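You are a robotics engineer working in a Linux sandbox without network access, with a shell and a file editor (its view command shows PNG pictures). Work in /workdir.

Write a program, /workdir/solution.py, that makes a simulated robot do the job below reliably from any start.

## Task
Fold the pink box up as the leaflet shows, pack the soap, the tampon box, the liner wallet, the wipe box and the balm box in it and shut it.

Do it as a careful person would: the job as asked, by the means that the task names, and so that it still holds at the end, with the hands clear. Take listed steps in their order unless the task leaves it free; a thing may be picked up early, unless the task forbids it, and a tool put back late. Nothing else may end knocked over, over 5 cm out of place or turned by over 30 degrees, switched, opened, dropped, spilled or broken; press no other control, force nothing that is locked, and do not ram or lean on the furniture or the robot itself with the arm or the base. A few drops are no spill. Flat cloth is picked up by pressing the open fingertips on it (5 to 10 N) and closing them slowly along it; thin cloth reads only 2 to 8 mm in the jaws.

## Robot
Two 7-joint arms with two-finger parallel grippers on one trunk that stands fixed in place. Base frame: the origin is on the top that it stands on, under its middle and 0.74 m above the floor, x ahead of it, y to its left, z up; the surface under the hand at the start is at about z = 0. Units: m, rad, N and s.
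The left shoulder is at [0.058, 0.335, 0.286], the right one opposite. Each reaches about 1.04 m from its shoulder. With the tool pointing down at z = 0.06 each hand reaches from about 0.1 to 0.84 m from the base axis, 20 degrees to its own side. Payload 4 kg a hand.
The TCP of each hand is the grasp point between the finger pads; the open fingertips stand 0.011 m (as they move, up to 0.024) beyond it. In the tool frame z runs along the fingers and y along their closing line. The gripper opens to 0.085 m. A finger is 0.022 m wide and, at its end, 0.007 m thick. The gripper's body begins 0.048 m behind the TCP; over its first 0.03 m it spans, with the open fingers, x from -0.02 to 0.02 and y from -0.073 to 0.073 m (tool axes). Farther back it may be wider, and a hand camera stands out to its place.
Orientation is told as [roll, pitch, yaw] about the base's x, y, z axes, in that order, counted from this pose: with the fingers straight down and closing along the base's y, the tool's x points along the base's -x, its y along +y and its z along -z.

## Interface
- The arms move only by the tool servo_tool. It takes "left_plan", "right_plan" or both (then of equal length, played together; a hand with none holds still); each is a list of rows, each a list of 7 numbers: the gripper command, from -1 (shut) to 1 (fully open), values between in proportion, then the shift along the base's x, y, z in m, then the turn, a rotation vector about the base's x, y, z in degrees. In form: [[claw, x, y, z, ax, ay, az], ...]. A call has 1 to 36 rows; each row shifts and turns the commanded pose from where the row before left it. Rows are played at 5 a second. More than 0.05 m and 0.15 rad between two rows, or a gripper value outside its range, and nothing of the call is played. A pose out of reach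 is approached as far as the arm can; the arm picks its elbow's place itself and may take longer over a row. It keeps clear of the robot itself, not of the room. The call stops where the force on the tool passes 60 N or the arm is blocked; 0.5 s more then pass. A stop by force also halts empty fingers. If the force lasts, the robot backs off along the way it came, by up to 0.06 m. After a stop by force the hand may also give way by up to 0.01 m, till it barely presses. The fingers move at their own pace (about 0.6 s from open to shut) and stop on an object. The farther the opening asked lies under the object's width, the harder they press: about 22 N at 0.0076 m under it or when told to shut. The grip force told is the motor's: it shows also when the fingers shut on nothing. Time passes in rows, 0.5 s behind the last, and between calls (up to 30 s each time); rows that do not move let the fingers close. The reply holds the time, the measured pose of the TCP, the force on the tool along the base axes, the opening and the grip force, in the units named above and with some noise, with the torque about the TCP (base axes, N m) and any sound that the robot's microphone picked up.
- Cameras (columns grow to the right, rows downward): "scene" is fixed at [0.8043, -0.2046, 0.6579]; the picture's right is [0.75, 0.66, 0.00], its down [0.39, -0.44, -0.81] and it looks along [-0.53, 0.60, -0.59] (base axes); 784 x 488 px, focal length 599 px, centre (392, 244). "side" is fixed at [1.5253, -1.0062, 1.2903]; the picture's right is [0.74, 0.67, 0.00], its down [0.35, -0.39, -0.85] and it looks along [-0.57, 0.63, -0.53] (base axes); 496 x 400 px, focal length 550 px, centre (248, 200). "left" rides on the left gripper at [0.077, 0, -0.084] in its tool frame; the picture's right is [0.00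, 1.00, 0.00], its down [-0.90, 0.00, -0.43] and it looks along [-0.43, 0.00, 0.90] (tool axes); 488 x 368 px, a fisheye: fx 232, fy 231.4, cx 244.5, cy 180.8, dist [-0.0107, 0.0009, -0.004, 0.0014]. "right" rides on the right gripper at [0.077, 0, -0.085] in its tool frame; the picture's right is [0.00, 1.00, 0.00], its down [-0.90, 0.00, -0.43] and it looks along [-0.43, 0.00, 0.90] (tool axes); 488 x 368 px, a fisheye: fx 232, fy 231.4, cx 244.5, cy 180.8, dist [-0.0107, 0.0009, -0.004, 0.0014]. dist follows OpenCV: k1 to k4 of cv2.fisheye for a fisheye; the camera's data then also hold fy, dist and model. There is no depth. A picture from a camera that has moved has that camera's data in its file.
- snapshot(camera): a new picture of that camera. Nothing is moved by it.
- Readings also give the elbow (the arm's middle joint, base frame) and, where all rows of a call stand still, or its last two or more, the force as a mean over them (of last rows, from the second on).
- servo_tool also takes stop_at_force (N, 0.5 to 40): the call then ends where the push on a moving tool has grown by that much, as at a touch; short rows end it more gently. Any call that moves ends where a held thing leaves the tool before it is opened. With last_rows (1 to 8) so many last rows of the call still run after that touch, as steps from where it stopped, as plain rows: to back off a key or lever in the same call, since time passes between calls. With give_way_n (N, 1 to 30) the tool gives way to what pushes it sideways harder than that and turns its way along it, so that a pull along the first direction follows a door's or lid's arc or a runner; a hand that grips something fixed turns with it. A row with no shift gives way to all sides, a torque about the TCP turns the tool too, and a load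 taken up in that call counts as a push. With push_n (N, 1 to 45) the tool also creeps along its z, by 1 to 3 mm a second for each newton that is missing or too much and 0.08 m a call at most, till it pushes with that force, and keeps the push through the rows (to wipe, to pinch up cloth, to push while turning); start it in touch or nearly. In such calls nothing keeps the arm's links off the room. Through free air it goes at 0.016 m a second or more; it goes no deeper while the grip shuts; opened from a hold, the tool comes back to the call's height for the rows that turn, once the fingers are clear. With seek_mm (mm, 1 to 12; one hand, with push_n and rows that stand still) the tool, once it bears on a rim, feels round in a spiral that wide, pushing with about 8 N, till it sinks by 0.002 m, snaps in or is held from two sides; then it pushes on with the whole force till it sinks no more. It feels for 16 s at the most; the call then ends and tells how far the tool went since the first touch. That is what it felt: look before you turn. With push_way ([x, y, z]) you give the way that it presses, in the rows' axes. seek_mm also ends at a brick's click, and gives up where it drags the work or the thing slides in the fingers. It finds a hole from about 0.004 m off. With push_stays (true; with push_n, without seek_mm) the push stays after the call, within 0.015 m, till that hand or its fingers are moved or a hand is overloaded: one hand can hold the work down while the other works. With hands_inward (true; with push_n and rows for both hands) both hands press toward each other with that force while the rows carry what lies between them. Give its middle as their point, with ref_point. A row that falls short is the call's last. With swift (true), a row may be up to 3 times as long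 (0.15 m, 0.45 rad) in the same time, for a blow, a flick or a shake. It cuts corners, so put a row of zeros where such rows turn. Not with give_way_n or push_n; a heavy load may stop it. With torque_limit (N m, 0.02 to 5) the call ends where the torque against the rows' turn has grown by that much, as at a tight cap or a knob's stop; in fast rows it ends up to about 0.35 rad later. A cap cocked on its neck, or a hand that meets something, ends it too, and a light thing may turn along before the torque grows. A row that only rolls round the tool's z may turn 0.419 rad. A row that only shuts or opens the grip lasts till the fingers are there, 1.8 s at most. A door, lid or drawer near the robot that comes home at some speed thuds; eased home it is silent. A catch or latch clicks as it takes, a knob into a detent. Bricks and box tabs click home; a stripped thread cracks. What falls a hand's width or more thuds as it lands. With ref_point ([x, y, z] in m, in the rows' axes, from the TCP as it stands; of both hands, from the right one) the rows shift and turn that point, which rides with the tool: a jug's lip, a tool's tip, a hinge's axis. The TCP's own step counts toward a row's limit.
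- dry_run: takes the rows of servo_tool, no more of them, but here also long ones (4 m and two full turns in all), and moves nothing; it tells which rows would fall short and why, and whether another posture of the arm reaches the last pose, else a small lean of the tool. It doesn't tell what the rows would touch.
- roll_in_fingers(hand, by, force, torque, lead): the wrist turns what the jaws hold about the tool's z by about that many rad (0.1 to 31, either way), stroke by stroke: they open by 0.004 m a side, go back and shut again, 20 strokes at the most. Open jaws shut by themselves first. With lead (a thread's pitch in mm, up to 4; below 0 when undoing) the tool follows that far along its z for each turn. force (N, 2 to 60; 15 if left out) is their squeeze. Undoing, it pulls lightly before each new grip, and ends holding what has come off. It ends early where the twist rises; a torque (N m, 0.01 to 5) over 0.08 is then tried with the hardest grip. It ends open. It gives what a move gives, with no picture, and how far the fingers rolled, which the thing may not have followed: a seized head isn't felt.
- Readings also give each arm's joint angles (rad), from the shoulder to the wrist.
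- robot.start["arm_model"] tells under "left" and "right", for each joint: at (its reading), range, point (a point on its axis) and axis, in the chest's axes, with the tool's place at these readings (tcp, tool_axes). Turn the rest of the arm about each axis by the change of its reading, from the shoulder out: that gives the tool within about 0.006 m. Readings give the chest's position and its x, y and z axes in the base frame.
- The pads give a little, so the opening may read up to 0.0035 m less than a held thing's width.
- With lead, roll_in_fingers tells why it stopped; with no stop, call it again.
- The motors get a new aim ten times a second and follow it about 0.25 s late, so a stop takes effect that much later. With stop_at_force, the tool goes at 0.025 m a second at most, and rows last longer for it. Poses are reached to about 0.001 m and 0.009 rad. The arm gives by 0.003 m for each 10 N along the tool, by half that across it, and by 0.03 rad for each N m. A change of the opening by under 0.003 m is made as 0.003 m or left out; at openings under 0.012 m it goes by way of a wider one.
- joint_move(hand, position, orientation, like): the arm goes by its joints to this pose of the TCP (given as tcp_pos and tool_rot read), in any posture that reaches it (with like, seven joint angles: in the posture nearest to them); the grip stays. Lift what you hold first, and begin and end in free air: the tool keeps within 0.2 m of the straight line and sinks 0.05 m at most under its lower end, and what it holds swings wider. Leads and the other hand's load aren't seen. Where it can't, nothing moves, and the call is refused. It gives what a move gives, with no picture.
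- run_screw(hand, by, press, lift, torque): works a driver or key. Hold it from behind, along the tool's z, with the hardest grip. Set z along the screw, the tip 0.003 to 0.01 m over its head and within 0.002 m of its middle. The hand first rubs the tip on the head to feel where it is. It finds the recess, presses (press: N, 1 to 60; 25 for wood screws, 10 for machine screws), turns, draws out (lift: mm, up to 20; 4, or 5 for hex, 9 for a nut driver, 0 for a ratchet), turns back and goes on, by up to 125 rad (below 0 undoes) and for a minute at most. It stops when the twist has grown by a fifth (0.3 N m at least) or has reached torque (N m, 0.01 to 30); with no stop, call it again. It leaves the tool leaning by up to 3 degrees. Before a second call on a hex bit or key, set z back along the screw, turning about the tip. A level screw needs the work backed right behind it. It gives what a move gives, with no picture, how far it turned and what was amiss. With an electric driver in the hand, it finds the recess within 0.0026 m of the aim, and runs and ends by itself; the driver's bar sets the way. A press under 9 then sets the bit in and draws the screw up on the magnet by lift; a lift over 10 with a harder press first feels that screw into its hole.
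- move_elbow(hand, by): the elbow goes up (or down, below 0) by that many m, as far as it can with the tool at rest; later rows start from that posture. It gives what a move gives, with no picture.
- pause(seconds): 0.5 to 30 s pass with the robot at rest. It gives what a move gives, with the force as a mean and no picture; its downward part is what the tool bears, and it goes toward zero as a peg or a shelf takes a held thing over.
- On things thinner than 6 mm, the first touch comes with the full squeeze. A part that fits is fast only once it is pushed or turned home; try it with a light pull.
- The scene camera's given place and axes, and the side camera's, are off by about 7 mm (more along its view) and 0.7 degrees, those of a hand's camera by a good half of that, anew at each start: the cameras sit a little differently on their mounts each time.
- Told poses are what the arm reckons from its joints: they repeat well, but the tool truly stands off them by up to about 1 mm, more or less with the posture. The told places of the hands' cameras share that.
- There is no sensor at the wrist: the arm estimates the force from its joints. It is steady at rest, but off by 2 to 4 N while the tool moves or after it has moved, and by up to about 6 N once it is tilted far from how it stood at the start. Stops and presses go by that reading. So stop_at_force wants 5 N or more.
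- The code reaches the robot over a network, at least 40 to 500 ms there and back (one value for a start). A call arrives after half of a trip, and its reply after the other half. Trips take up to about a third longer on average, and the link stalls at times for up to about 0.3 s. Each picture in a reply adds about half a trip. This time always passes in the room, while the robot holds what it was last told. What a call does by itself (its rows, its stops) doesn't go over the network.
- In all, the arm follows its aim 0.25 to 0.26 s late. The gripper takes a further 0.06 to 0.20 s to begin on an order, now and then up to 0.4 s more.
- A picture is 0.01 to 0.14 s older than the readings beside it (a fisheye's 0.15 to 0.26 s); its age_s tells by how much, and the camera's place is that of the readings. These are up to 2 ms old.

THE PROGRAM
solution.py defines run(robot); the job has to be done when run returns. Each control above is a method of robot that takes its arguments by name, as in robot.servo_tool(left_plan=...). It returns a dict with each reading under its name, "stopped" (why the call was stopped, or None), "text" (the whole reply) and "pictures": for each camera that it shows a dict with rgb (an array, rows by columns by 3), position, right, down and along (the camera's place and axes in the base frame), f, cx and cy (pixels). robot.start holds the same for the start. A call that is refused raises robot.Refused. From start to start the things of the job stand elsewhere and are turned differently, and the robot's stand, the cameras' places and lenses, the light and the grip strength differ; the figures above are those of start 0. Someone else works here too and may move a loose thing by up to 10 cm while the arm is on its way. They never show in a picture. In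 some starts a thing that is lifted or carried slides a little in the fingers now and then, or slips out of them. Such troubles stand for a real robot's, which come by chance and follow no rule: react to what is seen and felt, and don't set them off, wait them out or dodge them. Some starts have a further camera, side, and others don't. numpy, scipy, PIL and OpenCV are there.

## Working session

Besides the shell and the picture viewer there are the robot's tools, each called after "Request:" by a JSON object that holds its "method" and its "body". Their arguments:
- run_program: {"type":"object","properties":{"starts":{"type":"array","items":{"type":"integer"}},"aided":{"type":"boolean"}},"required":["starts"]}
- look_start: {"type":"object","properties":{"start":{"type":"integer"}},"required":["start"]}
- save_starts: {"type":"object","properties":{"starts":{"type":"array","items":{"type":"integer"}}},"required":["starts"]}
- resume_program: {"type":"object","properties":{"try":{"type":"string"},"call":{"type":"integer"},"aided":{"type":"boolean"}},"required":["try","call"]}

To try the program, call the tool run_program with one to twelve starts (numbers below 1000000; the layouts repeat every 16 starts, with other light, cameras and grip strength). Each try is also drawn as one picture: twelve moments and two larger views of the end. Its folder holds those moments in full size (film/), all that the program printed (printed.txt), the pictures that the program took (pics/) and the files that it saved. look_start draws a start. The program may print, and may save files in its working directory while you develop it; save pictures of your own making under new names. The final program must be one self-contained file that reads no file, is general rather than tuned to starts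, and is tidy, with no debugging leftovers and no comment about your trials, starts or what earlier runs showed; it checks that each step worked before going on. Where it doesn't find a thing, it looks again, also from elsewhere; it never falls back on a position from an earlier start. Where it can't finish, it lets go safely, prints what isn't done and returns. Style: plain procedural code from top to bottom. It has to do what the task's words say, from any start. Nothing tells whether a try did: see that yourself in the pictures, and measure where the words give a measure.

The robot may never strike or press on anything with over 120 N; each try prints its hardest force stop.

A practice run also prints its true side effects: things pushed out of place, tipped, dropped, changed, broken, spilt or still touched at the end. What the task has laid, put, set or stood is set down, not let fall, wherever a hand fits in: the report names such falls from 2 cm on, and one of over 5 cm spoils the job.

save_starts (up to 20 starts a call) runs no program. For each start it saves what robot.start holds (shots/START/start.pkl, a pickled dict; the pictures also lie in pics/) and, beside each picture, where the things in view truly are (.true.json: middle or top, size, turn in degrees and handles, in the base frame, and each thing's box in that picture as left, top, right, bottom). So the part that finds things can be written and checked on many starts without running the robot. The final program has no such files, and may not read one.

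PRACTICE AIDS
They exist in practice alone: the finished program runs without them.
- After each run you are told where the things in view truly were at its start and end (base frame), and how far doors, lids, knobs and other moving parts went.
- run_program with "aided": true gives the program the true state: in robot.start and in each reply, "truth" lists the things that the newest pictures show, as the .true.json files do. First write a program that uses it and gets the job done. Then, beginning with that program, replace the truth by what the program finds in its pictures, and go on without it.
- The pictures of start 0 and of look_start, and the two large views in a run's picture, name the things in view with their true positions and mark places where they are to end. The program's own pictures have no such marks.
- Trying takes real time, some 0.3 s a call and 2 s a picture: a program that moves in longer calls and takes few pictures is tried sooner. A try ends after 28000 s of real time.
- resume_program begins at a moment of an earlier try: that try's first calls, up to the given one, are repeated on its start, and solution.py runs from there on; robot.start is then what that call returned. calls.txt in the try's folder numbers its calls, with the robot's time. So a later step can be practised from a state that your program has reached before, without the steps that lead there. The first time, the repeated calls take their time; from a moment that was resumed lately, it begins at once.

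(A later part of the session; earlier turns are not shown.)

Request:
{"method": "run_program", "body": {"starts": [1000,1001,1002,1003,1004,1005,1006,1007,1008,1009,1010,1011]}}

```text
start 1000: the program ran to its end; ended at 443 s after 165 calls; force stops 0; side effects: none; picture: runs/046_start1000/film.png
truly, at the start (base frame, m): pink box middle [0.306, 0.277, 0.002], turned 78.0 degrees; soap middle [0.212, -0.056, 0.011], turned 76.0 degrees; pink box inside top [0.304, 0.278, 0.003], turned 78.0 degrees; tampon box middle [0.393, 0.052, 0.013], turned -156.0 degrees; liner wallet middle [0.391, -0.058, 0.009], turned 68.0 degrees; wipe box middle [0.387, 0.478, 0.01], turned 179.0 degrees; balm box middle [0.204, 0.571, 0.011], turned 82.0 degrees; pink box left front ear middle [0.374, 0.125, 0.002], turned to -0.0 degrees (shut 90.0, open 0.0); pink box inner wall middle [0.45, 0.246, 0.002], turned to 0.0 degrees (shut 90.0, open 0.0); pink box wall top middle [0.426, 0.251, 0.002], turned to -0.0 degrees (shut 90.0, open 0.0); pink box front wall middle [0.4, 0.257, 0.002], turned to -0.0 degrees (shut 90.0, open 0.0); pink box left side middle [0.277, 0.146, 0.002], turned to 0.0 degrees (shut 90.0, open 0.0); pink box right front ear middle [0.432, 0.387, 0.002], turned to -0.0 degrees (shut 90.0, open 0.0); pink box right side middle [0.335, 0.409, 0.002], turned to 0.0 degrees (shut 90.0, open 0.0); pink box left back ear middle [0.183, 0.167, 0.002], turned to 0.0 degrees (shut 90.0, open 0.0); pink box back wall middle [0.211, 0.298, 0.002], turned to -0.0 degrees (shut 90.0, open 0.0)
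truly, at the end (base frame, m): pink box middle [0.372, 0.0, 0.002], turned 90.0 degrees; soap middle [0.399, -0.007, 0.014], turned -88.0 degrees; pink box inside top [0.371, 0.0, 0.003], turned 90.0 degrees; tampon box middle [0.389, -0.07, 0.016], turned 179.0 degrees; liner wallet middle [0.342, 0.046, 0.012], turned 90.0 degrees; wipe box middle [0.34, -0.03, 0.013], turned -90.0 degrees; balm box middle [0.399, 0.063, 0.014], turned 89.0 degrees; pink box right side middle [0.373, 0.112, 0.024], turned to 89.3 degrees (shut 90.0, open 0.0); pink box right lid wing middle [0.37, 0.106, 0.027], turned to 93.9 degrees (shut 90.0, open 0.0); pink box left side middle [0.372, -0.112, 0.024], turned to 89.3 degrees (shut 90.0, open 0.0); pink box left lid wing middle [0.369, -0.106, 0.027], turned to 93.8 degrees (shut 90.0, open 0.0); pink box right back ear middle [0.302, 0.087, 0.024], turned to 89.7 degrees (shut 90.0, open 0.0); pink box right front ear middle [0.444, 0.083, 0.024], turned to 89.6 degrees (shut 90.0, open 0.0); pink box left front ear middle [0.443, -0.084, 0.024], turned to 89.6 degrees (shut 90.0, open 0.0); pink box lid middle [0.367, 0.0, 0.044], turned to 91.8 degrees (shut 90.0, open 0.0); pink box wall top middle [0.443, 0.0, 0.047], turned to 87.6 degrees (shut 90.0, open 0.0)
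truly, parts that move: pink box left front ear turns from 90 (shut) to 0 (open) degrees: -0 at the start, -16.6 to 121.1 on the way, 89.6 at the end; pink box inner wall turns from 90 (shut) to 0 (open) degrees: 0 at the start, 0 to 109 on the way, 91.5 at the end; pink box wall top turns from 90 (shut) to 0 (open) degrees: -0 at the start, -0 to 97.8 on the way, 87.6 at the end; pink box front wall turns from 90 (shut) to 0 (open) degrees: -0 at the start, -0 to 90.4 on the way, 89.3 at the end; pink box left side turns from 90 (shut) to 0 (open) degrees: 0 at the start, 0 to 143.4 on the way, 89.3 at the end; pink box right front ear turns from 90 (shut) to 0 (open) degrees: -0 at the start, -16.4 to 119.3 on the way, 89.6 at the end; pink box right side turns from 90 (shut) to 0 (open) degrees: 0 at the start, 0 to 143.3 on the way, 89.3 at the end; pink box left back ear turns from 90 (shut) to 0 (open) degrees: 0 at the start, -17 to 89.7 on the way, 89.7 at the end
The box is folded, packed and shut.

start 1001: the program ran to its end; ended at 466 s after 179 calls; force stops 0; side effects: none; picture: runs/046_start1001/film.png
truly, at the start (base frame, m): pink box middle [0.316, 0.311, 0.002], turned 90.0 degrees; soap middle [0.42, 0.067, 0.011], turned -83.0 degrees; pink box inside top [0.314, 0.311, 0.003], turned 90.0 degrees; tampon box middle [0.315, -0.046, 0.013], turned -27.0 degrees; liner wallet middle [0.254, -0.179, 0.009], turned -20.0 degrees; wipe box middle [0.26, 0.591, 0.01], turned -78.0 degrees; balm box middle [0.429, 0.555, 0.011], turned 118.0 degrees; pink box left front ear middle [0.415, 0.176, 0.002], turned to -0.0 degrees (shut 90.0, open 0.0); pink box left side middle [0.315, 0.177, 0.002], turned to 0.0 degrees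 (shut 90.0, open 0.0); pink box right front ear middle [0.416, 0.444, 0.002], turned to -0.0 degrees (shut 90.0, open 0.0); pink box right side middle [0.317, 0.445, 0.002], turned to 0.0 degrees (shut 90.0, open 0.0); pink box left back ear middle [0.219, 0.178, 0.002], turned to 0.0 degrees (shut 90.0, open 0.0); pink box right back ear middle [0.221, 0.445, 0.002], turned to 0.0 degrees (shut 90.0, open 0.0); pink box front wall middle [0.413, 0.31, 0.002], turned to -0.0 degrees (shut 90.0, open 0.0); pink box wall top middle [0.439, 0.31, 0.002], turned to -0.0 degrees (shut 90.0, open 0.0); pink box left lid wing middle [0.124, 0.188, 0.002], turned to 0.0 degrees (shut 90.0, open 0.0)
truly, at the end (base frame, m): pink box middle [0.374, 0.003, 0.002], turned 90.0 degrees; soap middle [0.402, -0.007, 0.014], turned -90.0 degrees; pink box inside top [0.372, 0.003, 0.003], turned 90.0 degrees; tampon box middle [0.391, -0.068, 0.016], turned 178.0 degrees; liner wallet middle [0.344, 0.048, 0.012], turned -90.0 degrees; wipe box middle [0.342, -0.026, 0.013], turned -91.0 degrees; balm box middle [0.403, 0.068, 0.014], turned 89.0 degrees; pink box right side middle [0.374, 0.115, 0.024], turned to 89.3 degrees (shut 90.0, open 0.0); pink box right lid wing middle [0.372, 0.109, 0.027], turned to 94.0 degrees (shut 90.0, open 0.0); pink box left side middle [0.373, -0.109, 0.024], turned to 89.3 degrees (shut 90.0, open 0.0); pink box left lid wing middle [0.37, -0.103, 0.027], turned to 94.0 degrees (shut 90.0, open 0.0); pink box right back ear middle [0.303, 0.09, 0.024], turned to 89.6 degrees (shut 90.0, open 0.0); pink box left back ear middle [0.303, -0.083, 0.024], turned to 89.6 degrees (shut 90.0, open 0.0); pink box right front ear middle [0.445, 0.086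, 0.024], turned to 89.6 degrees (shut 90.0, open 0.0); pink box left front ear middle [0.444, -0.081, 0.024], turned to 89.6 degrees (shut 90.0, open 0.0); pink box lid middle [0.369, 0.003, 0.044], turned to 92.4 degrees (shut 90.0, open 0.0)
truly, parts that move: pink box left front ear turns from 90 (shut) to 0 (open) degrees: -0 at the start, -17.4 to 119.9 on the way, 89.6 at the end; pink box left side turns from 90 (shut) to 0 (open) degrees: 0 at the start, 0 to 143.7 on the way, 89.3 at the end; pink box right front ear turns from 90 (shut) to 0 (open) degrees: -0 at the start, -17.5 to 111.6 on the way, 89.6 at the end; pink box right side turns from 90 (shut) to 0 (open) degrees: 0 at the start, 0 to 143.8 on the way, 89.3 at the end; pink box left back ear turns from 90 (shut) to 0 (open) degrees: 0 at the start, -17.8 to 89.6 on the way, 89.6 at the end; pink box right back ear turns from 90 (shut) to 0 (open) degrees: 0 at the start, -17.9 to 89.6 on the way, 89.6 at the end; pink box front wall turns from 90 (shut) to 0 (open) degrees: -0 at the start, -0 to 90.4 on the way, 89.3 at the end; pink box wall top turns from 90 (shut) to 0 (open) degrees: -0 at the start, -0 to 97.7 on the way, 88.4 at the end
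The box is folded, packed and shut.

start 1002: the program ran to its end; ended at 493 s after 176 calls; force stops 0; side effects: none; picture: runs/046_start1002/film.png
truly, at the start (base frame, m): pink box middle [0.279, 0.144, 0.002], turned 93.0 degrees; soap middle [0.301, -0.105, 0.011], turned -23.0 degrees; pink box inside top [0.277, 0.144, 0.003], turned 93.0 degrees; tampon box middle [0.396, -0.187, 0.013], turned 35.0 degrees; liner wallet middle [0.187, -0.209, 0.009], turned 124.0 degrees; wipe box middle [0.152, 0.363, 0.01], turned 73.0 degrees; balm box middle [0.303, 0.392, 0.011], turned 139.0 degrees; pink box left front ear middle [0.386, 0.016, 0.002], turned to -0.0 degrees (shut 90.0, open 0.0); pink box left side middle [0.287, 0.01, 0.002], turned to 0.0 degrees (shut 90.0, open 0.0); pink box right front ear middle [0.37, 0.284, 0.002], turned to -0.0 degrees (shut 90.0, open 0.0); pink box front wall middle [0.375, 0.15, 0.002], turned to -0.0 degrees (shut 90.0, open 0.0); pink box wall top middle [0.401, 0.151, 0.002], turned to -0.0 degrees (shut 90.0, open 0.0); pink box inner wall middle [0.427, 0.153, 0.002], turned to 0.0 degrees (shut 90.0, open 0.0); pink box left back ear middle [0.191, 0.005, 0.002], turned to 0.0 degrees (shut 90.0, open 0.0); pink box right side middle [0.271, 0.278, 0.002], turned to 0.0 degrees (shut 90.0, open 0.0); pink box back wall middle [0.182, 0.139, 0.002], turned to -0.0 degrees (shut 90.0, open 0.0)
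truly, at the end (base frame, m): pink box middle [0.372, 0.003, 0.002], turned 90.0 degrees; soap middle [0.396, -0.009, 0.014], turned -90.0 degrees; tampon box middle [0.388, -0.068, 0.016], turned 0.0 degrees; liner wallet middle [0.341, 0.047, 0.012], turned 90.0 degrees; wipe box middle [0.334, -0.023, 0.013], turned 88.0 degrees; balm box middle [0.394, 0.064, 0.014], turned 90.0 degrees; pink box right side middle [0.372, 0.115, 0.024], turned to 89.3 degrees (shut 90.0, open 0.0); pink box right lid wing middle [0.369, 0.109, 0.027], turned to 94.5 degrees (shut 90.0, open 0.0); pink box left side middle [0.372, -0.109, 0.024], turned to 89.3 degrees (shut 90.0, open 0.0); pink box left lid wing middle [0.369, -0.103, 0.027], turned to 94.3 degrees (shut 90.0, open 0.0); pink box right back ear middle [0.301, 0.089, 0.024], turned to 89.6 degrees (shut 90.0, open 0.0); pink box left back ear middle [0.301, -0.083, 0.024], turned to 89.6 degrees (shut 90.0, open 0.0); pink box right front ear middle [0.443, 0.086, 0.024], turned to 89.6 degrees (shut 90.0, open 0.0); pink box left front ear middle [0.443, -0.08, 0.024], turned to 89.6 degrees (shut 90.0, open 0.0); pink box lid middle [0.367, 0.003, 0.044], turned to 92.2 degrees (shut 90.0, open 0.0); pink box wall top middle [0.443, 0.003, 0.047], turned to 88.4 degrees (shut 90.0, open 0.0)
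truly, parts that move: pink box left front ear turns from 90 (shut) to 0 (open) degrees: -0 at the start, -14.6 to 123 on the way, 89.6 at the end; pink box left side turns from 90 (shut) to 0 (open) degrees: 0 at the start, 0 to 142.9 on the way, 89.3 at the end; pink box right front ear turns from 90 (shut) to 0 (open) degrees: -0 at the start, -16.7 to 119 on the way, 89.6 at the end; pink box front wall turns from 90 (shut) to 0 (open) degrees: -0 at the start, -0 to 90.4 on the way, 89.3 at the end; pink box wall top turns from 90 (shut) to 0 (open) degrees: -0 at the start, -0 to 97.6 on the way, 88.4 at the end; pink box inner wall turns from 90 (shut) to 0 (open) degrees: 0 at the start, 0 to 109.6 on the way, 90.7 at the end; pink box left back ear turns from 90 (shut) to 0 (open) degrees: 0 at the start, -14.9 to 89.6 on the way, 89.6 at the end; pink box right side turns from 90 (shut) to 0 (open) degrees: 0 at the start, 0 to 143.5 on the way, 89.3 at the end
The box is folded, packed and shut.

start 1003: the program ran to its end; ended at 427 s after 173 calls; force stops 0; side effects: none; picture: runs/046_start1003/film.png
truly, at the start (base frame, m): pink box middle [0.314, 0.237, 0.002], turned 97.0 degrees; soap middle [0.37, -0.002, 0.011], turned -47.0 degrees; pink box inside top [0.312, 0.237, 0.003], turned 97.0 degrees; tampon box middle [0.284, -0.034, 0.013], turned -12.0 degrees; liner wallet middle [0.253, -0.181, 0.009], turned 90.0 degrees; wipe box middle [0.265, 0.495, 0.01], turned -45.0 degrees; balm box middle [0.285, 0.576, 0.011], turned 4.0 degrees; pink box left side middle [0.331, 0.104, 0.002], turned to 0.0 degrees (shut 90.0, open 0.0); pink box left front ear middle [0.43, 0.117, 0.002], turned to -0.0 degrees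 (shut 90.0, open 0.0); pink box left back ear middle [0.236, 0.092, 0.002], turned to 0.0 degrees (shut 90.0, open 0.0); pink box right front ear middle [0.395, 0.382, 0.002], turned to -0.0 degrees (shut 90.0, open 0.0); pink box front wall middle [0.41, 0.249, 0.002], turned to -0.0 degrees (shut 90.0, open 0.0); pink box left lid wing middle [0.141, 0.089, 0.002], turned to 0.0 degrees (shut 90.0, open 0.0); pink box right side middle [0.297, 0.37, 0.002], turned to 0.0 degrees (shut 90.0, open 0.0); pink box wall top middle [0.436, 0.253, 0.002], turned to -0.0 degrees (shut 90.0, open 0.0); pink box inner wall middle [0.461, 0.256, 0.002], turned to -0.0 degrees (shut 90.0, open 0.0)
truly, at the end (base frame, m): pink box middle [0.372, 0.0, 0.002], turned 90.0 degrees; soap middle [0.398, -0.008, 0.014], turned -90.0 degrees; pink box inside top [0.37, 0.0, 0.003], turned 90.0 degrees; tampon box middle [0.389, -0.071, 0.016], turned 0.0 degrees; liner wallet middle [0.343, 0.046, 0.012], turned 90.0 degrees; wipe box middle [0.339, -0.031, 0.013], turned -90.0 degrees; balm box middle [0.398, 0.064, 0.014], turned 90.0 degrees; pink box right side middle [0.372, 0.112, 0.024], turned to 89.4 degrees (shut 90.0, open 0.0); pink box right lid wing middle [0.368, 0.106, 0.027], turned to 93.3 degrees (shut 90.0, open 0.0); pink box left side middle [0.372, -0.112, 0.024], turned to 89.4 degrees (shut 90.0, open 0.0); pink box left lid wing middle [0.369, -0.106, 0.027], turned to 93.4 degrees (shut 90.0, open 0.0); pink box right back ear middle [0.301, 0.086, 0.024], turned to 89.5 degrees (shut 90.0, open 0.0); pink box left back ear middle [0.301, -0.087, 0.024], turned to 89.5 degrees (shut 90.0, open 0.0); pink box right front ear middle [0.443, 0.083, 0.024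], turned to 89.6 degrees (shut 90.0, open 0.0); pink box left front ear middle [0.443, -0.083, 0.024], turned to 89.6 degrees (shut 90.0, open 0.0); pink box lid middle [0.366, 0.0, 0.044], turned to 92.7 degrees (shut 90.0, open 0.0)
truly, parts that move: pink box left side turns from 90 (shut) to 0 (open) degrees: 0 at the start, 0 to 143.4 on the way, 89.4 at the end; pink box left front ear turns from 90 (shut) to 0 (open) degrees: -0 at the start, -16.7 to 117.2 on the way, 89.6 at the end; pink box left back ear turns from 90 (shut) to 0 (open) degrees: 0 at the start, -17 to 89.5 on the way, 89.5 at the end; pink box right front ear turns from 90 (shut) to 0 (open) degrees: -0 at the start, -18.3 to 118.6 on the way, 89.6 at the end; pink box front wall turns from 90 (shut) to 0 (open) degrees: -0 at the start, -0 to 90.4 on the way, 89.3 at the end; pink box left lid wing turns from 90 (shut) to 0 (open) degrees: 0 at the start, 0 to 172 on the way, 93.4 at the end; pink box right side turns from 90 (shut) to 0 (open) degrees: 0 at the start, 0 to 144.1 on the way, 89.4 at the end; pink box wall top turns from 90 (shut) to 0 (open) degrees: -0 at the start, -0 to 97.6 on the way, 88.1 at the end
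The box is folded, packed and shut.

start 1004: the program ran to its end; ended at 418 s after 164 calls; force stops 0; side effects: none; picture: runs/046_start1004/film.png
truly, at the start (base frame, m): pink box middle [0.316, 0.271, 0.002], turned 96.0 degrees; soap middle [0.404, -0.011, 0.011], turned -25.0 degrees; pink box inside top [0.314, 0.271, 0.003], turned 96.0 degrees; tampon box middle [0.284, -0.009, 0.013], turned -76.0 degrees; liner wallet middle [0.263, -0.187, 0.009], turned -40.0 degrees; wipe box middle [0.194, 0.551, 0.01], turned 27.0 degrees; balm box middle [0.312, 0.659, 0.011], turned -89.0 degrees; pink box left side middle [0.33, 0.138, 0.002], turned to 0.0 degrees (shut 90.0, open 0.0); pink box left front ear middle [0.428, 0.148, 0.002], turned to -0.0 degrees (shut 90.0, open 0.0); pink box left back ear middle [0.234, 0.128, 0.002], turned to 0.0 degrees (shut 90.0, open 0.0); box folding leaflet middle [-0.044, 0.673, 0.133], turned 78.0 degrees; pink box left lid wing middle [0.139, 0.128, 0.002], turned to 0.0 degrees (shut 90.0, open 0.0); pink box front wall middle [0.412, 0.281, 0.002], turned to -0.0 degrees (shut 90.0, open 0.0); pink box wall top middle [0.438, 0.284, 0.002], turned to -0.0 degrees (shut 90.0, open 0.0); pink box inner wall middle [0.463, 0.287, 0.002], turned to -0.0 degrees (shut 90.0, open 0.0); pink box back wall middle [0.219, 0.261, 0.002], turned to -0.0 degrees (shut 90.0, open 0.0)
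truly, at the end (base frame, m): pink box middle [0.373, 0.003, 0.002], turned 90.0 degrees; soap middle [0.396, -0.009, 0.014], turned -90.0 degrees; pink box inside top [0.371, 0.003, 0.003], turned 90.0 degrees; tampon box middle [0.386, -0.067, 0.016], turned -180.0 degrees; liner wallet middle [0.34, 0.05, 0.012], turned -90.0 degrees; wipe box middle [0.336, -0.023, 0.013], turned 91.0 degrees; balm box middle [0.396, 0.066, 0.014], turned -90.0 degrees; pink box right side middle [0.372, 0.115, 0.024], turned to 89.3 degrees (shut 90.0, open 0.0); pink box right lid wing middle [0.37, 0.109, 0.027], turned to 93.7 degrees (shut 90.0, open 0.0); pink box left side middle [0.373, -0.109, 0.024], turned to 89.3 degrees (shut 90.0, open 0.0); pink box left lid wing middle [0.371, -0.103, 0.027], turned to 93.6 degrees (shut 90.0, open 0.0); pink box right back ear middle [0.301, 0.089, 0.024], turned to 89.8 degrees (shut 90.0, open 0.0); pink box left back ear middle [0.302, -0.084, 0.024], turned to 89.8 degrees (shut 90.0, open 0.0); pink box right front ear middle [0.443, 0.086, 0.024], turned to 89.6 degrees (shut 90.0, open 0.0); pink box left front ear middle [0.444, -0.08, 0.024], turned to 89.6 degrees (shut 90.0, open 0.0); pink box lid middle [0.368, 0.003, 0.044], turned to 91.5 degrees (shut 90.0, open 0.0)
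truly, parts that move: pink box left side turns from 90 (shut) to 0 (open) degrees: 0 at the start, 0 to 143.9 on the way, 89.3 at the end; pink box left front ear turns from 90 (shut) to 0 (open) degrees: -0 at the start, -17.8 to 131.8 on the way, 89.6 at the end; pink box left back ear turns from 90 (shut) to 0 (open) degrees: 0 at the start, -18.2 to 89.8 on the way, 89.8 at the end; pink box left lid wing turns from 90 (shut) to 0 (open) degrees: 0 at the start, 0 to 172 on the way, 93.6 at the end; pink box front wall turns from 90 (shut) to 0 (open) degrees: -0 at the start, -0.1 to 90.1 on the way, 89.3 at the end; pink box wall top turns from 90 (shut) to 0 (open) degrees: -0 at the start, -0 to 97.3 on the way, 87.7 at the end; pink box inner wall turns from 90 (shut) to 0 (open) degrees: -0 at the start, -0 to 108.6 on the way, 91.4 at the end; pink box back wall turns from 90 (shut) to 0 (open) degrees: -0 at the start, -0.1 to 90.4 on the way, 90.4 at the end
The box is folded, packed and shut.

start 1005: the program ran to its end; ended at 428 s after 163 calls; force stops 0; side effects: none; picture: runs/046_start1005/film.png
truly, at the start (base frame, m): pink box middle [0.272, 0.237, 0.002], turned 97.0 degrees; soap middle [0.284, -0.123, 0.011], turned -31.0 degrees; pink box inside top [0.271, 0.237, 0.003], turned 97.0 degrees; tampon box middle [0.273, -0.033, 0.013], turned -167.0 degrees; liner wallet middle [0.092, -0.063, 0.009], turned 180.0 degrees; wipe box middle [0.39, 0.465, 0.01], turned 22.0 degrees; balm box middle [0.226, 0.606, 0.011], turned 105.0 degrees; pink box left front ear middle [0.388, 0.117, 0.002], turned to -0.0 degrees (shut 90.0, open 0.0); pink box left side middle [0.29, 0.104, 0.002], turned to 0.0 degrees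 (shut 90.0, open 0.0); pink box left back ear middle [0.194, 0.092, 0.002], turned to 0.0 degrees (shut 90.0, open 0.0); pink box front wall middle [0.368, 0.249, 0.002], turned to -0.0 degrees (shut 90.0, open 0.0); pink box wall top middle [0.394, 0.253, 0.002], turned to -0.0 degrees (shut 90.0, open 0.0); pink box inner wall middle [0.419, 0.256, 0.002], turned to 0.0 degrees (shut 90.0, open 0.0); pink box back wall middle [0.176, 0.224, 0.002], turned to -0.0 degrees (shut 90.0, open 0.0); pink box left lid wing middle [0.099, 0.089, 0.002], turned to 0.0 degrees (shut 90.0, open 0.0); pink box right front ear middle [0.353, 0.383, 0.002], turned to -0.0 degrees (shut 90.0, open 0.0)
truly, at the end (base frame, m): pink box middle [0.371, 0.003, 0.002], turned 90.0 degrees; soap middle [0.395, -0.005, 0.014], turned -90.0 degrees; pink box inside top [0.37, 0.003, 0.003], turned 90.0 degrees; tampon box middle [0.387, -0.067, 0.016], turned -180.0 degrees; liner wallet middle [0.34, 0.049, 0.012], turned 90.0 degrees; wipe box middle [0.335, -0.024, 0.013], turned 87.0 degrees; balm box middle [0.399, 0.066, 0.014], turned 89.0 degrees; pink box right side middle [0.372, 0.115, 0.024], turned to 89.4 degrees (shut 90.0, open 0.0); pink box right lid wing middle [0.369, 0.109, 0.027], turned to 93.7 degrees (shut 90.0, open 0.0); pink box left side middle [0.371, -0.109, 0.024], turned to 89.4 degrees (shut 90.0, open 0.0); pink box left lid wing middle [0.368, -0.103, 0.027], turned to 93.9 degrees (shut 90.0, open 0.0); pink box right back ear middle [0.301, 0.09, 0.024], turned to 89.5 degrees (shut 90.0, open 0.0); pink box left back ear middle [0.3, -0.083, 0.024], turned to 89.5 degrees (shut 90.0, open 0.0); pink box right front ear middle [0.442, 0.086,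 0.024], turned to 89.6 degrees (shut 90.0, open 0.0); pink box left front ear middle [0.442, -0.08, 0.024], turned to 89.6 degrees (shut 90.0, open 0.0); pink box lid middle [0.366, 0.003, 0.044], turned to 92.7 degrees (shut 90.0, open 0.0)
truly, parts that move: pink box left front ear turns from 90 (shut) to 0 (open) degrees: -0 at the start, -16.6 to 121.2 on the way, 89.6 at the end; pink box left side turns from 90 (shut) to 0 (open) degrees: 0 at the start, 0 to 143.4 on the way, 89.4 at the end; pink box left back ear turns from 90 (shut) to 0 (open) degrees: 0 at the start, -17 to 89.5 on the way, 89.5 at the end; pink box front wall turns from 90 (shut) to 0 (open) degrees: -0 at the start, -0.1 to 90.5 on the way, 89.3 at the end; pink box wall top turns from 90 (shut) to 0 (open) degrees: -0 at the start, -0 to 97.7 on the way, 87.7 at the end; pink box inner wall turns from 90 (shut) to 0 (open) degrees: 0 at the start, 0 to 108.4 on the way, 91.4 at the end; pink box back wall turns from 90 (shut) to 0 (open) degrees: -0 at the start, -0.1 to 89.7 on the way, 89.7 at the end; pink box left lid wing turns from 90 (shut) to 0 (open) degrees: 0 at the start, 0 to 172 on the way, 93.9 at the end
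The box is folded, packed and shut.

start 1006: the program ran to its end; ended at 469 s after 157 calls; force stops 0; side effects: none; picture: runs/046_start1006/film.png
truly, at the start (base frame, m): pink box middle [0.294, 0.231, 0.002], turned -88.0 degrees; soap middle [0.322, 0.003, 0.011], turned 6.0 degrees; pink box inside top [0.296, 0.231, 0.003], turned -88.0 degrees; tampon box middle [0.239, -0.088, 0.013], turned 135.0 degrees; liner wallet middle [0.399, -0.097, 0.009], turned -55.0 degrees; wipe box middle [0.218, 0.465, 0.01], turned -112.0 degrees; balm box middle [0.38, 0.6, 0.011], turned 104.0 degrees; pink box right back ear middle [0.395, 0.1, 0.002], turned to 0.0 degrees (shut 90.0, open 0.0); pink box right side middle [0.299, 0.097, 0.002], turned to 0.0 degrees (shut 90.0, open 0.0); pink box right lid wing middle [0.489, 0.113, 0.002], turned to 0.0 degrees (shut 90.0, open 0.0); pink box right front ear middle [0.2, 0.093, 0.002], turned to -0.0 degrees (shut 90.0, open 0.0); pink box back wall middle [0.391, 0.234, 0.002], turned to -0.0 degrees (shut 90.0, open 0.0); pink box lid middle [0.482, 0.237, 0.002], turned to -0.0 degrees (shut 90.0, open 0.0); pink box front wall middle [0.198, 0.227, 0.002], turned to -0.0 degrees (shut 90.0, open 0.0); pink box left back ear middle [0.386, 0.368, 0.002], turned to 0.0 degrees (shut 90.0, open 0.0); pink box wall top middle [0.172, 0.226, 0.002], turned to -0.0 degrees (shut 90.0, open 0.0)
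truly, at the end (base frame, m): pink box middle [0.376, -0.002, 0.002], turned 90.0 degrees; soap middle [0.404, -0.007, 0.014], turned -88.0 degrees; pink box inside top [0.374, -0.002, 0.003], turned 90.0 degrees; tampon box middle [0.395, -0.072, 0.016], turned 0.0 degrees; liner wallet middle [0.343, 0.043, 0.012], turned -90.0 degrees; wipe box middle [0.345, -0.031, 0.013], turned -91.0 degrees; balm box middle [0.402, 0.064, 0.014], turned 90.0 degrees; pink box right side middle [0.376, 0.11, 0.024], turned to 89.3 degrees (shut 90.0, open 0.0); pink box left side middle [0.376, -0.114, 0.024], turned to 89.3 degrees (shut 90.0, open 0.0); pink box right lid wing middle [0.373, 0.104, 0.027], turned to 94.3 degrees (shut 90.0, open 0.0); pink box left lid wing middle [0.373, -0.108, 0.027], turned to 94.3 degrees (shut 90.0, open 0.0); pink box left back ear middle [0.305, -0.088, 0.024], turned to 89.6 degrees (shut 90.0, open 0.0); pink box right back ear middle [0.305, 0.084, 0.024], turned to 89.6 degrees (shut 90.0, open 0.0); pink box right front ear middle [0.447, 0.081, 0.024], turned to 89.6 degrees (shut 90.0, open 0.0); pink box left front ear middle [0.447, -0.085, 0.024], turned to 89.6 degrees (shut 90.0, open 0.0); pink box lid middle [0.371, -0.002, 0.044], turned to 91.9 degrees (shut 90.0, open 0.0)
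truly, parts that move: pink box right back ear turns from 90 (shut) to 0 (open) degrees: 0 at the start, -18.1 to 89.6 on the way, 89.6 at the end; pink box right side turns from 90 (shut) to 0 (open) degrees: 0 at the start, 0 to 143.8 on the way, 89.3 at the end; pink box right lid wing turns from 90 (shut) to 0 (open) degrees: 0 at the start, 0 to 172 on the way, 94.3 at the end; pink box right front ear turns from 90 (shut) to 0 (open) degrees: -0 at the start, -17.7 to 122.4 on the way, 89.6 at the end; pink box back wall turns from 90 (shut) to 0 (open) degrees: -0 at the start, -0.3 to 90.2 on the way, 90.2 at the end; pink box lid turns from 90 (shut) to 0 (open) degrees: -0 at the start, -0 to 91.9 on the way, 91.9 at the end; pink box front wall turns from 90 (shut) to 0 (open) degrees: -0 at the start, -0 to 90 on the way, 89.3 at the end; pink box left back ear turns from 90 (shut) to 0 (open) degrees: 0 at the start, -14.8 to 89.6 on the way, 89.6 at the end
The box is folded, packed and shut.

start 1007: the program ran to its end; ended at 459 s after 162 calls; force stops 0; side effects: none; picture: runs/046_start1007/film.png
truly, at the start (base frame, m): pink box middle [0.293, 0.225, 0.002], turned 95.0 degrees; soap middle [0.403, -0.108, 0.011], turned -95.0 degrees; pink box inside top [0.291, 0.225, 0.003], turned 95.0 degrees; tampon box middle [0.32, -0.004, 0.013], turned 1.0 degrees; liner wallet middle [0.163, -0.01, 0.009], turned 66.0 degrees; wipe box middle [0.343, 0.512, 0.01], turned 56.0 degrees; balm box middle [0.211, 0.488, 0.011], turned 133.0 degrees; pink box left front ear middle [0.403, 0.099, 0.002], turned to -0.0 degrees (shut 90.0, open 0.0); pink box left side middle [0.304, 0.091, 0.002], turned to 0.0 degrees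 (shut 90.0, open 0.0); pink box inner wall middle [0.44, 0.237, 0.002], turned to 0.0 degrees (shut 90.0, open 0.0); pink box wall top middle [0.415, 0.235, 0.002], turned to -0.0 degrees (shut 90.0, open 0.0); pink box front wall middle [0.389, 0.233, 0.002], turned to -0.0 degrees (shut 90.0, open 0.0); pink box left back ear middle [0.208, 0.083, 0.002], turned to 0.0 degrees (shut 90.0, open 0.0); pink box right front ear middle [0.381, 0.367, 0.002], turned to -0.0 degrees (shut 90.0, open 0.0); pink box back wall middle [0.196, 0.217, 0.002], turned to -0.0 degrees (shut 90.0, open 0.0); pink box right side middle [0.282, 0.358, 0.002], turned to 0.0 degrees (shut 90.0, open 0.0)
truly, at the end (base frame, m): pink box middle [0.372, 0.001, 0.002], turned 90.0 degrees; soap middle [0.398, -0.009, 0.014], turned -87.0 degrees; pink box inside top [0.37, 0.001, 0.003], turned 90.0 degrees; tampon box middle [0.389, -0.071, 0.016], turned 0.0 degrees; liner wallet middle [0.342, 0.046, 0.012], turned -90.0 degrees; wipe box middle [0.338, -0.026, 0.013], turned 90.0 degrees; balm box middle [0.394, 0.064, 0.014], turned 90.0 degrees; pink box left side middle [0.371, -0.111, 0.024], turned to 89.4 degrees (shut 90.0, open 0.0); pink box left lid wing middle [0.369, -0.105, 0.026], turned to 94.6 degrees (shut 90.0, open 0.0); pink box right side middle [0.373, 0.112, 0.024], turned to 89.4 degrees (shut 90.0, open 0.0); pink box right lid wing middle [0.37, 0.106, 0.026], turned to 94.4 degrees (shut 90.0, open 0.0); pink box left back ear middle [0.301, -0.085, 0.024], turned to 89.8 degrees (shut 90.0, open 0.0); pink box right back ear middle [0.302, 0.087, 0.024], turned to 89.8 degrees (shut 90.0, open 0.0); pink box left front ear middle [0.442, -0.083, 0.024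], turned to 89.6 degrees (shut 90.0, open 0.0); pink box right front ear middle [0.443, 0.083, 0.024], turned to 89.6 degrees (shut 90.0, open 0.0); pink box lid middle [0.367, 0.001, 0.043], turned to 92.3 degrees (shut 90.0, open 0.0)
truly, parts that move: pink box left front ear turns from 90 (shut) to 0 (open) degrees: -0 at the start, -18.6 to 124.9 on the way, 89.6 at the end; pink box left side turns from 90 (shut) to 0 (open) degrees: 0 at the start, 0 to 144.2 on the way, 89.4 at the end; pink box inner wall turns from 90 (shut) to 0 (open) degrees: 0 at the start, 0 to 108 on the way, 92.1 at the end; pink box wall top turns from 90 (shut) to 0 (open) degrees: -0 at the start, -0 to 97.7 on the way, 87 at the end; pink box front wall turns from 90 (shut) to 0 (open) degrees: -0 at the start, -0 to 90.4 on the way, 89.3 at the end; pink box left back ear turns from 90 (shut) to 0 (open) degrees: 0 at the start, -19 to 89.8 on the way, 89.8 at the end; pink box right front ear turns from 90 (shut) to 0 (open) degrees: -0 at the start, -13.8 to 125.7 on the way, 89.6 at the end; pink box back wall turns from 90 (shut) to 0 (open) degrees: -0 at the start, -0 to 90.4 on the way, 90.4 at the end
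The box is folded, packed and shut.

start 1008: the program ran to its end; ended at 428 s after 155 calls; force stops 0; side effects: none; picture: runs/046_start1008/film.png
truly, at the start (base frame, m): pink box middle [0.3, 0.323, 0.002], turned 97.0 degrees; soap middle [0.37, 0.085, 0.011], turned 54.0 degrees; pink box inside top [0.298, 0.323, 0.003], turned 97.0 degrees; tampon box middle [0.174, 0.107, 0.013], turned 171.0 degrees; liner wallet middle [0.279, 0.047, 0.009], turned -72.0 degrees; wipe box middle [0.314, 0.567, 0.01], turned -108.0 degrees; balm box middle [0.22, 0.529, 0.011], turned 44.0 degrees; pink box left side middle [0.316, 0.19, 0.002], turned to 0.0 degrees (shut 90.0, open 0.0); pink box left front ear middle [0.415, 0.203, 0.002], turned to -0.0 degrees (shut 90.0, open 0.0); pink box left back ear middle [0.221, 0.179, 0.002], turned to 0.0 degrees (shut 90.0, open 0.0); pink box right front ear middle [0.382, 0.469, 0.002], turned to -0.0 degrees (shut 90.0, open 0.0); pink box right side middle [0.283, 0.457, 0.002], turned to 0.0 degrees (shut 90.0, open 0.0); pink box left lid wing middle [0.126, 0.177, 0.002], turned to 0.0 degrees (shut 90.0, open 0.0); pink box front wall middle [0.396, 0.335, 0.002], turned to -0.0 degrees (shut 90.0, open 0.0); pink box wall top middle [0.421, 0.339, 0.002], turned to -0.0 degrees (shut 90.0, open 0.0); pink box inner wall middle [0.447, 0.342, 0.002], turned to -0.0 degrees (shut 90.0, open 0.0)
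truly, at the end (base frame, m): pink box middle [0.372, -0.001, 0.002], turned 90.0 degrees; soap middle [0.401, -0.009, 0.014], turned -86.0 degrees; pink box inside top [0.37, -0.001, 0.003], turned 90.0 degrees; tampon box middle [0.391, -0.074, 0.016], turned 0.0 degrees; liner wallet middle [0.344, 0.043, 0.012], turned -91.0 degrees; wipe box middle [0.341, -0.03, 0.013], turned -90.0 degrees; balm box middle [0.398, 0.059, 0.014], turned 90.0 degrees; pink box left side middle [0.372, -0.113, 0.024], turned to 89.3 degrees (shut 90.0, open 0.0); pink box left lid wing middle [0.369, -0.107, 0.027], turned to 93.8 degrees (shut 90.0, open 0.0); pink box right side middle [0.372, 0.11, 0.024], turned to 89.3 degrees (shut 90.0, open 0.0); pink box right lid wing middle [0.37, 0.105, 0.027], turned to 93.8 degrees (shut 90.0, open 0.0); pink box left back ear middle [0.301, -0.088, 0.024], turned to 89.6 degrees (shut 90.0, open 0.0); pink box right back ear middle [0.301, 0.085, 0.024], turned to 89.6 degrees (shut 90.0, open 0.0); pink box left front ear middle [0.443, -0.085, 0.024], turned to 89.6 degrees (shut 90.0, open 0.0); pink box right front ear middle [0.443, 0.082, 0.024], turned to 89.6 degrees (shut 90.0, open 0.0); pink box lid middle [0.367, -0.001, 0.044], turned to 91.6 degrees (shut 90.0, open 0.0)
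truly, parts that move: pink box left side turns from 90 (shut) to 0 (open) degrees: 0 at the start, 0 to 143.8 on the way, 89.3 at the end; pink box left front ear turns from 90 (shut) to 0 (open) degrees: -0 at the start, -17.7 to 117.3 on the way, 89.6 at the end; pink box left back ear turns from 90 (shut) to 0 (open) degrees: 0 at the start, -18.1 to 89.6 on the way, 89.6 at the end; pink box right front ear turns from 90 (shut) to 0 (open) degrees: -0 at the start, -17.1 to 118.9 on the way, 89.6 at the end; pink box right side turns from 90 (shut) to 0 (open) degrees: 0 at the start, 0 to 143.6 on the way, 89.3 at the end; pink box left lid wing turns from 90 (shut) to 0 (open) degrees: 0 at the start, 0 to 172 on the way, 93.8 at the end; pink box front wall turns from 90 (shut) to 0 (open) degrees: -0 at the start, -0 to 90.4 on the way, 89.3 at the end; pink box wall top turns from 90 (shut) to 0 (open) degrees: -0 at the start, -0 to 97.8 on the way, 87 at the end
The box is folded, packed and shut.

start 1009: the program ran to its end; ended at 569 s after 213 calls; force stops 0; side effects: none; picture: runs/046_start1009/film.png
truly, at the start (base frame, m): pink box middle [0.227, 0.264, 0.002], turned 71.0 degrees; soap middle [0.439, 0.1, 0.011], turned -61.0 degrees; pink box inside top [0.226, 0.264, 0.003], turned 71.0 degrees; tampon box middle [0.16, 0.02, 0.013], turned -116.0 degrees; liner wallet middle [0.304, -0.011, 0.009], turned -84.0 degrees; wipe box middle [0.326, 0.533, 0.01], turned 137.0 degrees; balm box middle [0.34, 0.664, 0.011], turned 10.0 degrees; pink box left front ear middle [0.279, 0.105, 0.002], turned to -0.0 degrees (shut 90.0, open 0.0); pink box inner wall middle [0.368, 0.216, 0.002], turned to 0.0 degrees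 (shut 90.0, open 0.0); pink box wall top middle [0.343, 0.225, 0.002], turned to -0.0 degrees (shut 90.0, open 0.0); pink box front wall middle [0.319, 0.233, 0.002], turned to -0.0 degrees (shut 90.0, open 0.0); pink box left side middle [0.184, 0.137, 0.002], turned to 0.0 degrees (shut 90.0, open 0.0); pink box right front ear middle [0.364, 0.359, 0.002], turned to -0.0 degrees (shut 90.0, open 0.0); pink box right side middle [0.27, 0.391, 0.002], turned to 0.0 degrees (shut 90.0, open 0.0)
truly, at the end (base frame, m): pink box middle [0.374, 0.001, 0.002], turned 91.0 degrees; soap middle [0.402, -0.006, 0.014], turned -88.0 degrees; pink box inside top [0.372, 0.001, 0.003], turned 91.0 degrees; tampon box middle [0.393, -0.071, 0.016], turned -179.0 degrees; liner wallet middle [0.344, 0.045, 0.012], turned -89.0 degrees; wipe box middle [0.341, -0.028, 0.013], turned 91.0 degrees; balm box middle [0.398, 0.066, 0.014], turned 90.0 degrees; pink box left side middle [0.375, -0.111, 0.024], turned to 89.4 degrees (shut 90.0, open 0.0); pink box right side middle [0.372, 0.113, 0.024], turned to 89.4 degrees (shut 90.0, open 0.0); pink box left lid wing middle [0.372, -0.105, 0.027], turned to 94.5 degrees (shut 90.0, open 0.0); pink box right lid wing middle [0.369, 0.107, 0.027], turned to 94.3 degrees (shut 90.0, open 0.0); pink box left back ear middle [0.304, -0.086, 0.024], turned to 89.5 degrees (shut 90.0, open 0.0); pink box right back ear middle [0.302, 0.086, 0.024], turned to 89.5 degrees (shut 90.0, open 0.0); pink box right front ear middle [0.443, 0.085, 0.024], turned to 89.6 degrees (shut 90.0, open 0.0); pink box left front ear middle [0.446, -0.081, 0.024], turned to 89.6 degrees (shut 90.0, open 0.0); pink box lid middle [0.368, 0.001, 0.044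], turned to 92.6 degrees (shut 90.0, open 0.0)
truly, parts that move: pink box left front ear turns from 90 (shut) to 0 (open) degrees: -0 at the start, -17.6 to 119.2 on the way, 89.6 at the end; pink box inner wall turns from 90 (shut) to 0 (open) degrees: 0 at the start, 0 to 108.5 on the way, 91.3 at the end; pink box wall top turns from 90 (shut) to 0 (open) degrees: -0 at the start, -0 to 97.5 on the way, 87.8 at the end; pink box front wall turns from 90 (shut) to 0 (open) degrees: -0 at the start, -0 to 90.4 on the way, 89.3 at the end; pink box left side turns from 90 (shut) to 0 (open) degrees: 0 at the start, 0 to 143.8 on the way, 89.4 at the end; pink box right front ear turns from 90 (shut) to 0 (open) degrees: -0 at the start, -14.2 to 121.2 on the way, 89.6 at the end; pink box right side turns from 90 (shut) to 0 (open) degrees: 0 at the start, 0 to 142.8 on the way, 89.4 at the end; pink box right back ear turns from 90 (shut) to 0 (open) degrees: 0 at the start, -14.5 to 89.5 on the way, 89.5 at the end
The box is folded, packed and shut.

start 1010: the program ran to its end; ended at 425 s after 155 calls; force stops 0; side effects: none; picture: runs/046_start1010/film.png
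truly, at the start (base frame, m): pink box middle [0.376, 0.301, 0.002], turned 91.0 degrees; soap middle [0.434, 0.073, 0.011], turned 146.0 degrees; pink box inside top [0.374, 0.301, 0.003], turned 91.0 degrees; tampon box middle [0.238, 0.025, 0.013], turned -13.0 degrees; liner wallet middle [0.432, -0.129, 0.009], turned 150.0 degrees; wipe box middle [0.382, 0.519, 0.01], turned -49.0 degrees; balm box middle [0.259, 0.562, 0.011], turned 162.0 degrees; pink box left side middle [0.379, 0.166, 0.002], turned to 0.0 degrees (shut 90.0, open 0.0); pink box left back ear middle [0.283, 0.165, 0.002], turned to 0.0 degrees (shut 90.0, open 0.0); pink box left front ear middle [0.478, 0.169, 0.002], turned to -0.0 degrees (shut 90.0, open 0.0); pink box left lid wing middle [0.187, 0.173, 0.002], turned to 0.0 degrees (shut 90.0, open 0.0); pink box right front ear middle [0.472, 0.437, 0.002], turned to -0.0 degrees (shut 90.0, open 0.0); pink box right side middle [0.373, 0.435, 0.002], turned to 0.0 degrees (shut 90.0, open 0.0); pink box back wall middle [0.279, 0.299, 0.002], turned to -0.0 degrees (shut 90.0, open 0.0); pink box right back ear middle [0.277, 0.432, 0.002], turned to 0.0 degrees (shut 90.0, open 0.0); pink box front wall middle [0.473, 0.303, 0.002], turned to -0.0 degrees (shut 90.0, open 0.0)
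truly, at the end (base frame, m): pink box middle [0.372, 0.003, 0.002], turned 90.0 degrees; soap middle [0.396, -0.007, 0.014], turned 91.0 degrees; pink box inside top [0.37, 0.003, 0.003], turned 90.0 degrees; tampon box middle [0.388, -0.068, 0.016], turned -180.0 degrees; liner wallet middle [0.341, 0.047, 0.012], turned 90.0 degrees; wipe box middle [0.336, -0.024, 0.013], turned -90.0 degrees; balm box middle [0.396, 0.064, 0.014], turned 90.0 degrees; pink box right side middle [0.372, 0.115, 0.024], turned to 89.4 degrees (shut 90.0, open 0.0); pink box right lid wing middle [0.369, 0.109, 0.026], turned to 94.1 degrees (shut 90.0, open 0.0); pink box left side middle [0.372, -0.109, 0.024], turned to 89.4 degrees (shut 90.0, open 0.0); pink box left lid wing middle [0.369, -0.103, 0.026], turned to 94.1 degrees (shut 90.0, open 0.0); pink box right back ear middle [0.301, 0.089, 0.024], turned to 89.7 degrees (shut 90.0, open 0.0); pink box left back ear middle [0.301, -0.084, 0.024], turned to 89.7 degrees (shut 90.0, open 0.0); pink box right front ear middle [0.443, 0.086, 0.024], turned to 89.6 degrees (shut 90.0, open 0.0); pink box left front ear middle [0.443, -0.08, 0.024], turned to 89.6 degrees (shut 90.0, open 0.0); pink box lid middle [0.367, 0.003, 0.043], turned to 92.4 degrees (shut 90.0, open 0.0)
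truly, parts that move: pink box left side turns from 90 (shut) to 0 (open) degrees: 0 at the start, 0 to 145.3 on the way, 89.4 at the end; pink box left back ear turns from 90 (shut) to 0 (open) degrees: 0 at the start, -21.9 to 89.7 on the way, 89.7 at the end; pink box left front ear turns from 90 (shut) to 0 (open) degrees: -0 at the start, -21.5 to 123.5 on the way, 89.6 at the end; pink box left lid wing turns from 90 (shut) to 0 (open) degrees: 0 at the start, 0 to 172 on the way, 94.1 at the end; pink box right front ear turns from 90 (shut) to 0 (open) degrees: -0 at the start, -17.1 to 121.1 on the way, 89.6 at the end; pink box right side turns from 90 (shut) to 0 (open) degrees: 0 at the start, 0 to 143.6 on the way, 89.4 at the end; pink box back wall turns from 90 (shut) to 0 (open) degrees: -0 at the start, -0.2 to 90.4 on the way, 90.4 at the end; pink box right back ear turns from 90 (shut) to 0 (open) degrees: 0 at the start, -17.4 to 89.7 on the way, 89.7 at the end
The box is folded, packed and shut.

start 1011: the program ran to its end; ended at 422 s after 160 calls; force stops 1, the hardest at 60 N; side effects: none; picture: runs/046_start1011/film.png
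truly, at the start (base frame, m): pink box middle [0.398, 0.241, 0.002], turned 77.0 degrees; soap middle [0.132, 0.073, 0.011], turned 62.0 degrees; pink box inside top [0.397, 0.242, 0.003], turned 77.0 degrees; tampon box middle [0.23, -0.052, 0.013], turned -77.0 degrees; liner wallet middle [0.352, 0.028, 0.009], turned -122.0 degrees; wipe box middle [0.354, 0.472, 0.01], turned -126.0 degrees; balm box middle [0.443, 0.509, 0.011], turned -116.0 degrees; pink box left side middle [0.368, 0.11, 0.002], turned to 0.0 degrees (shut 90.0, open 0.0); pink box left front ear middle [0.465, 0.089, 0.002], turned to -0.0 degrees (shut 90.0, open 0.0); pink box left back ear middle [0.275, 0.132, 0.002], turned to 0.0 degrees (shut 90.0, open 0.0); pink box front wall middle [0.493, 0.22, 0.002], turned to -0.0 degrees (shut 90.0, open 0.0); pink box left lid wing middle [0.184, 0.163, 0.002], turned to 0.0 degrees (shut 90.0, open 0.0); pink box wall top middle [0.518, 0.214, 0.002], turned to -0.0 degrees (shut 90.0, open 0.0); pink box right side middle [0.428, 0.372, 0.002], turned to 0.0 degrees (shut 90.0, open 0.0); pink box inner wall middle [0.543, 0.208, 0.002], turned to -0.0 degrees (shut 90.0, open 0.0); pink box back wall middle [0.304, 0.263, 0.002], turned to -0.0 degrees (shut 90.0, open 0.0)
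truly, at the end (base frame, m): pink box middle [0.373, 0.001, 0.002], turned 90.0 degrees; soap middle [0.4, -0.009, 0.014], turned -86.0 degrees; pink box inside top [0.371, 0.001, 0.003], turned 90.0 degrees; tampon box middle [0.391, -0.071, 0.016], turned 180.0 degrees; liner wallet middle [0.341, 0.046, 0.012], turned 90.0 degrees; wipe box middle [0.34, -0.027, 0.013], turned -89.0 degrees; balm box middle [0.395, 0.066, 0.014], turned -90.0 degrees; pink box right side middle [0.373, 0.113, 0.024], turned to 89.3 degrees (shut 90.0, open 0.0); pink box left side middle [0.373, -0.11, 0.024], turned to 89.3 degrees (shut 90.0, open 0.0); pink box right lid wing middle [0.37, 0.107, 0.027], turned to 93.8 degrees (shut 90.0, open 0.0); pink box left lid wing middle [0.37, -0.105, 0.027], turned to 93.8 degrees (shut 90.0, open 0.0); pink box left back ear middle [0.302, -0.085, 0.024], turned to 89.7 degrees (shut 90.0, open 0.0); pink box left front ear middle [0.444, -0.082, 0.024], turned to 89.6 degrees (shut 90.0, open 0.0); pink box right front ear middle [0.444, 0.084, 0.024], turned to 89.6 degrees (shut 90.0, open 0.0); pink box lid middle [0.368, 0.001, 0.044], turned to 92.0 degrees (shut 90.0, open 0.0); pink box wall top middle [0.444, 0.001, 0.047], turned to 86.5 degrees (shut 90.0, open 0.0)
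truly, parts that move: pink box left side turns from 90 (shut) to 0 (open) degrees: 0 at the start, 0 to 143.4 on the way, 89.3 at the end; pink box left front ear turns from 90 (shut) to 0 (open) degrees: -0 at the start, -16.5 to 124.6 on the way, 89.6 at the end; pink box left back ear turns from 90 (shut) to 0 (open) degrees: 0 at the start, -16.9 to 89.7 on the way, 89.7 at the end; pink box front wall turns from 90 (shut) to 0 (open) degrees: -0 at the start, -0 to 89.9 on the way, 89.3 at the end; pink box left lid wing turns from 90 (shut) to 0 (open) degrees: 0 at the start, 0 to 172 on the way, 93.8 at the end; pink box wall top turns from 90 (shut) to 0 (open) degrees: -0 at the start, -0 to 97.3 on the way, 86.5 at the end; pink box right side turns from 90 (shut) to 0 (open) degrees: 0 at the start, 0 to 143.4 on the way, 89.3 at the end; pink box inner wall turns from 90 (shut) to 0 (open) degrees: -0 at the start, -0 to 108.3 on the way, 92.6 at the end
The box is folded, packed and shut.
```

```bash
cd /workdir; ls runs/046_start1009 runs/046_start1009/film; ls runs/046_start1009/pics | tail -4; cat dev/mont.py
```

```text
runs/046_start1009:
calls.txt
film
film.png
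pics
printed.txt
solution.py

runs/046_start1009/film:
00_0s.png
01_35s.png
02_54s.png
03_84s.png
04_114s.png
05_163s.png
06_204s.png
07_263s.png
08_311s.png
09_385s.png
10_456s.png
11_569s.png
249_left.json
249_left.png
250_right.json
250_right.png
import sys
from PIL import Image
out=sys.argv[1]; cols=int(sys.argv[2]); sc=float(sys.argv[3]); fs=sys.argv[4:]
ims=[Image.open(f).convert('RGB') for f in fs]
ims=[i.resize((int(i.width*sc),int(i.height*sc)),Image.LANCZOS) for i in ims]
w=max(i.width for i in ims);h=max(i.height for i in ims)
W=Image.new('RGB',(w*cols,h*((len(ims)+cols-1)//cols)))
for j,i in enumerate(ims): W.paste(i,((j%cols)*w,(j//cols)*h))
W.save(out)
```

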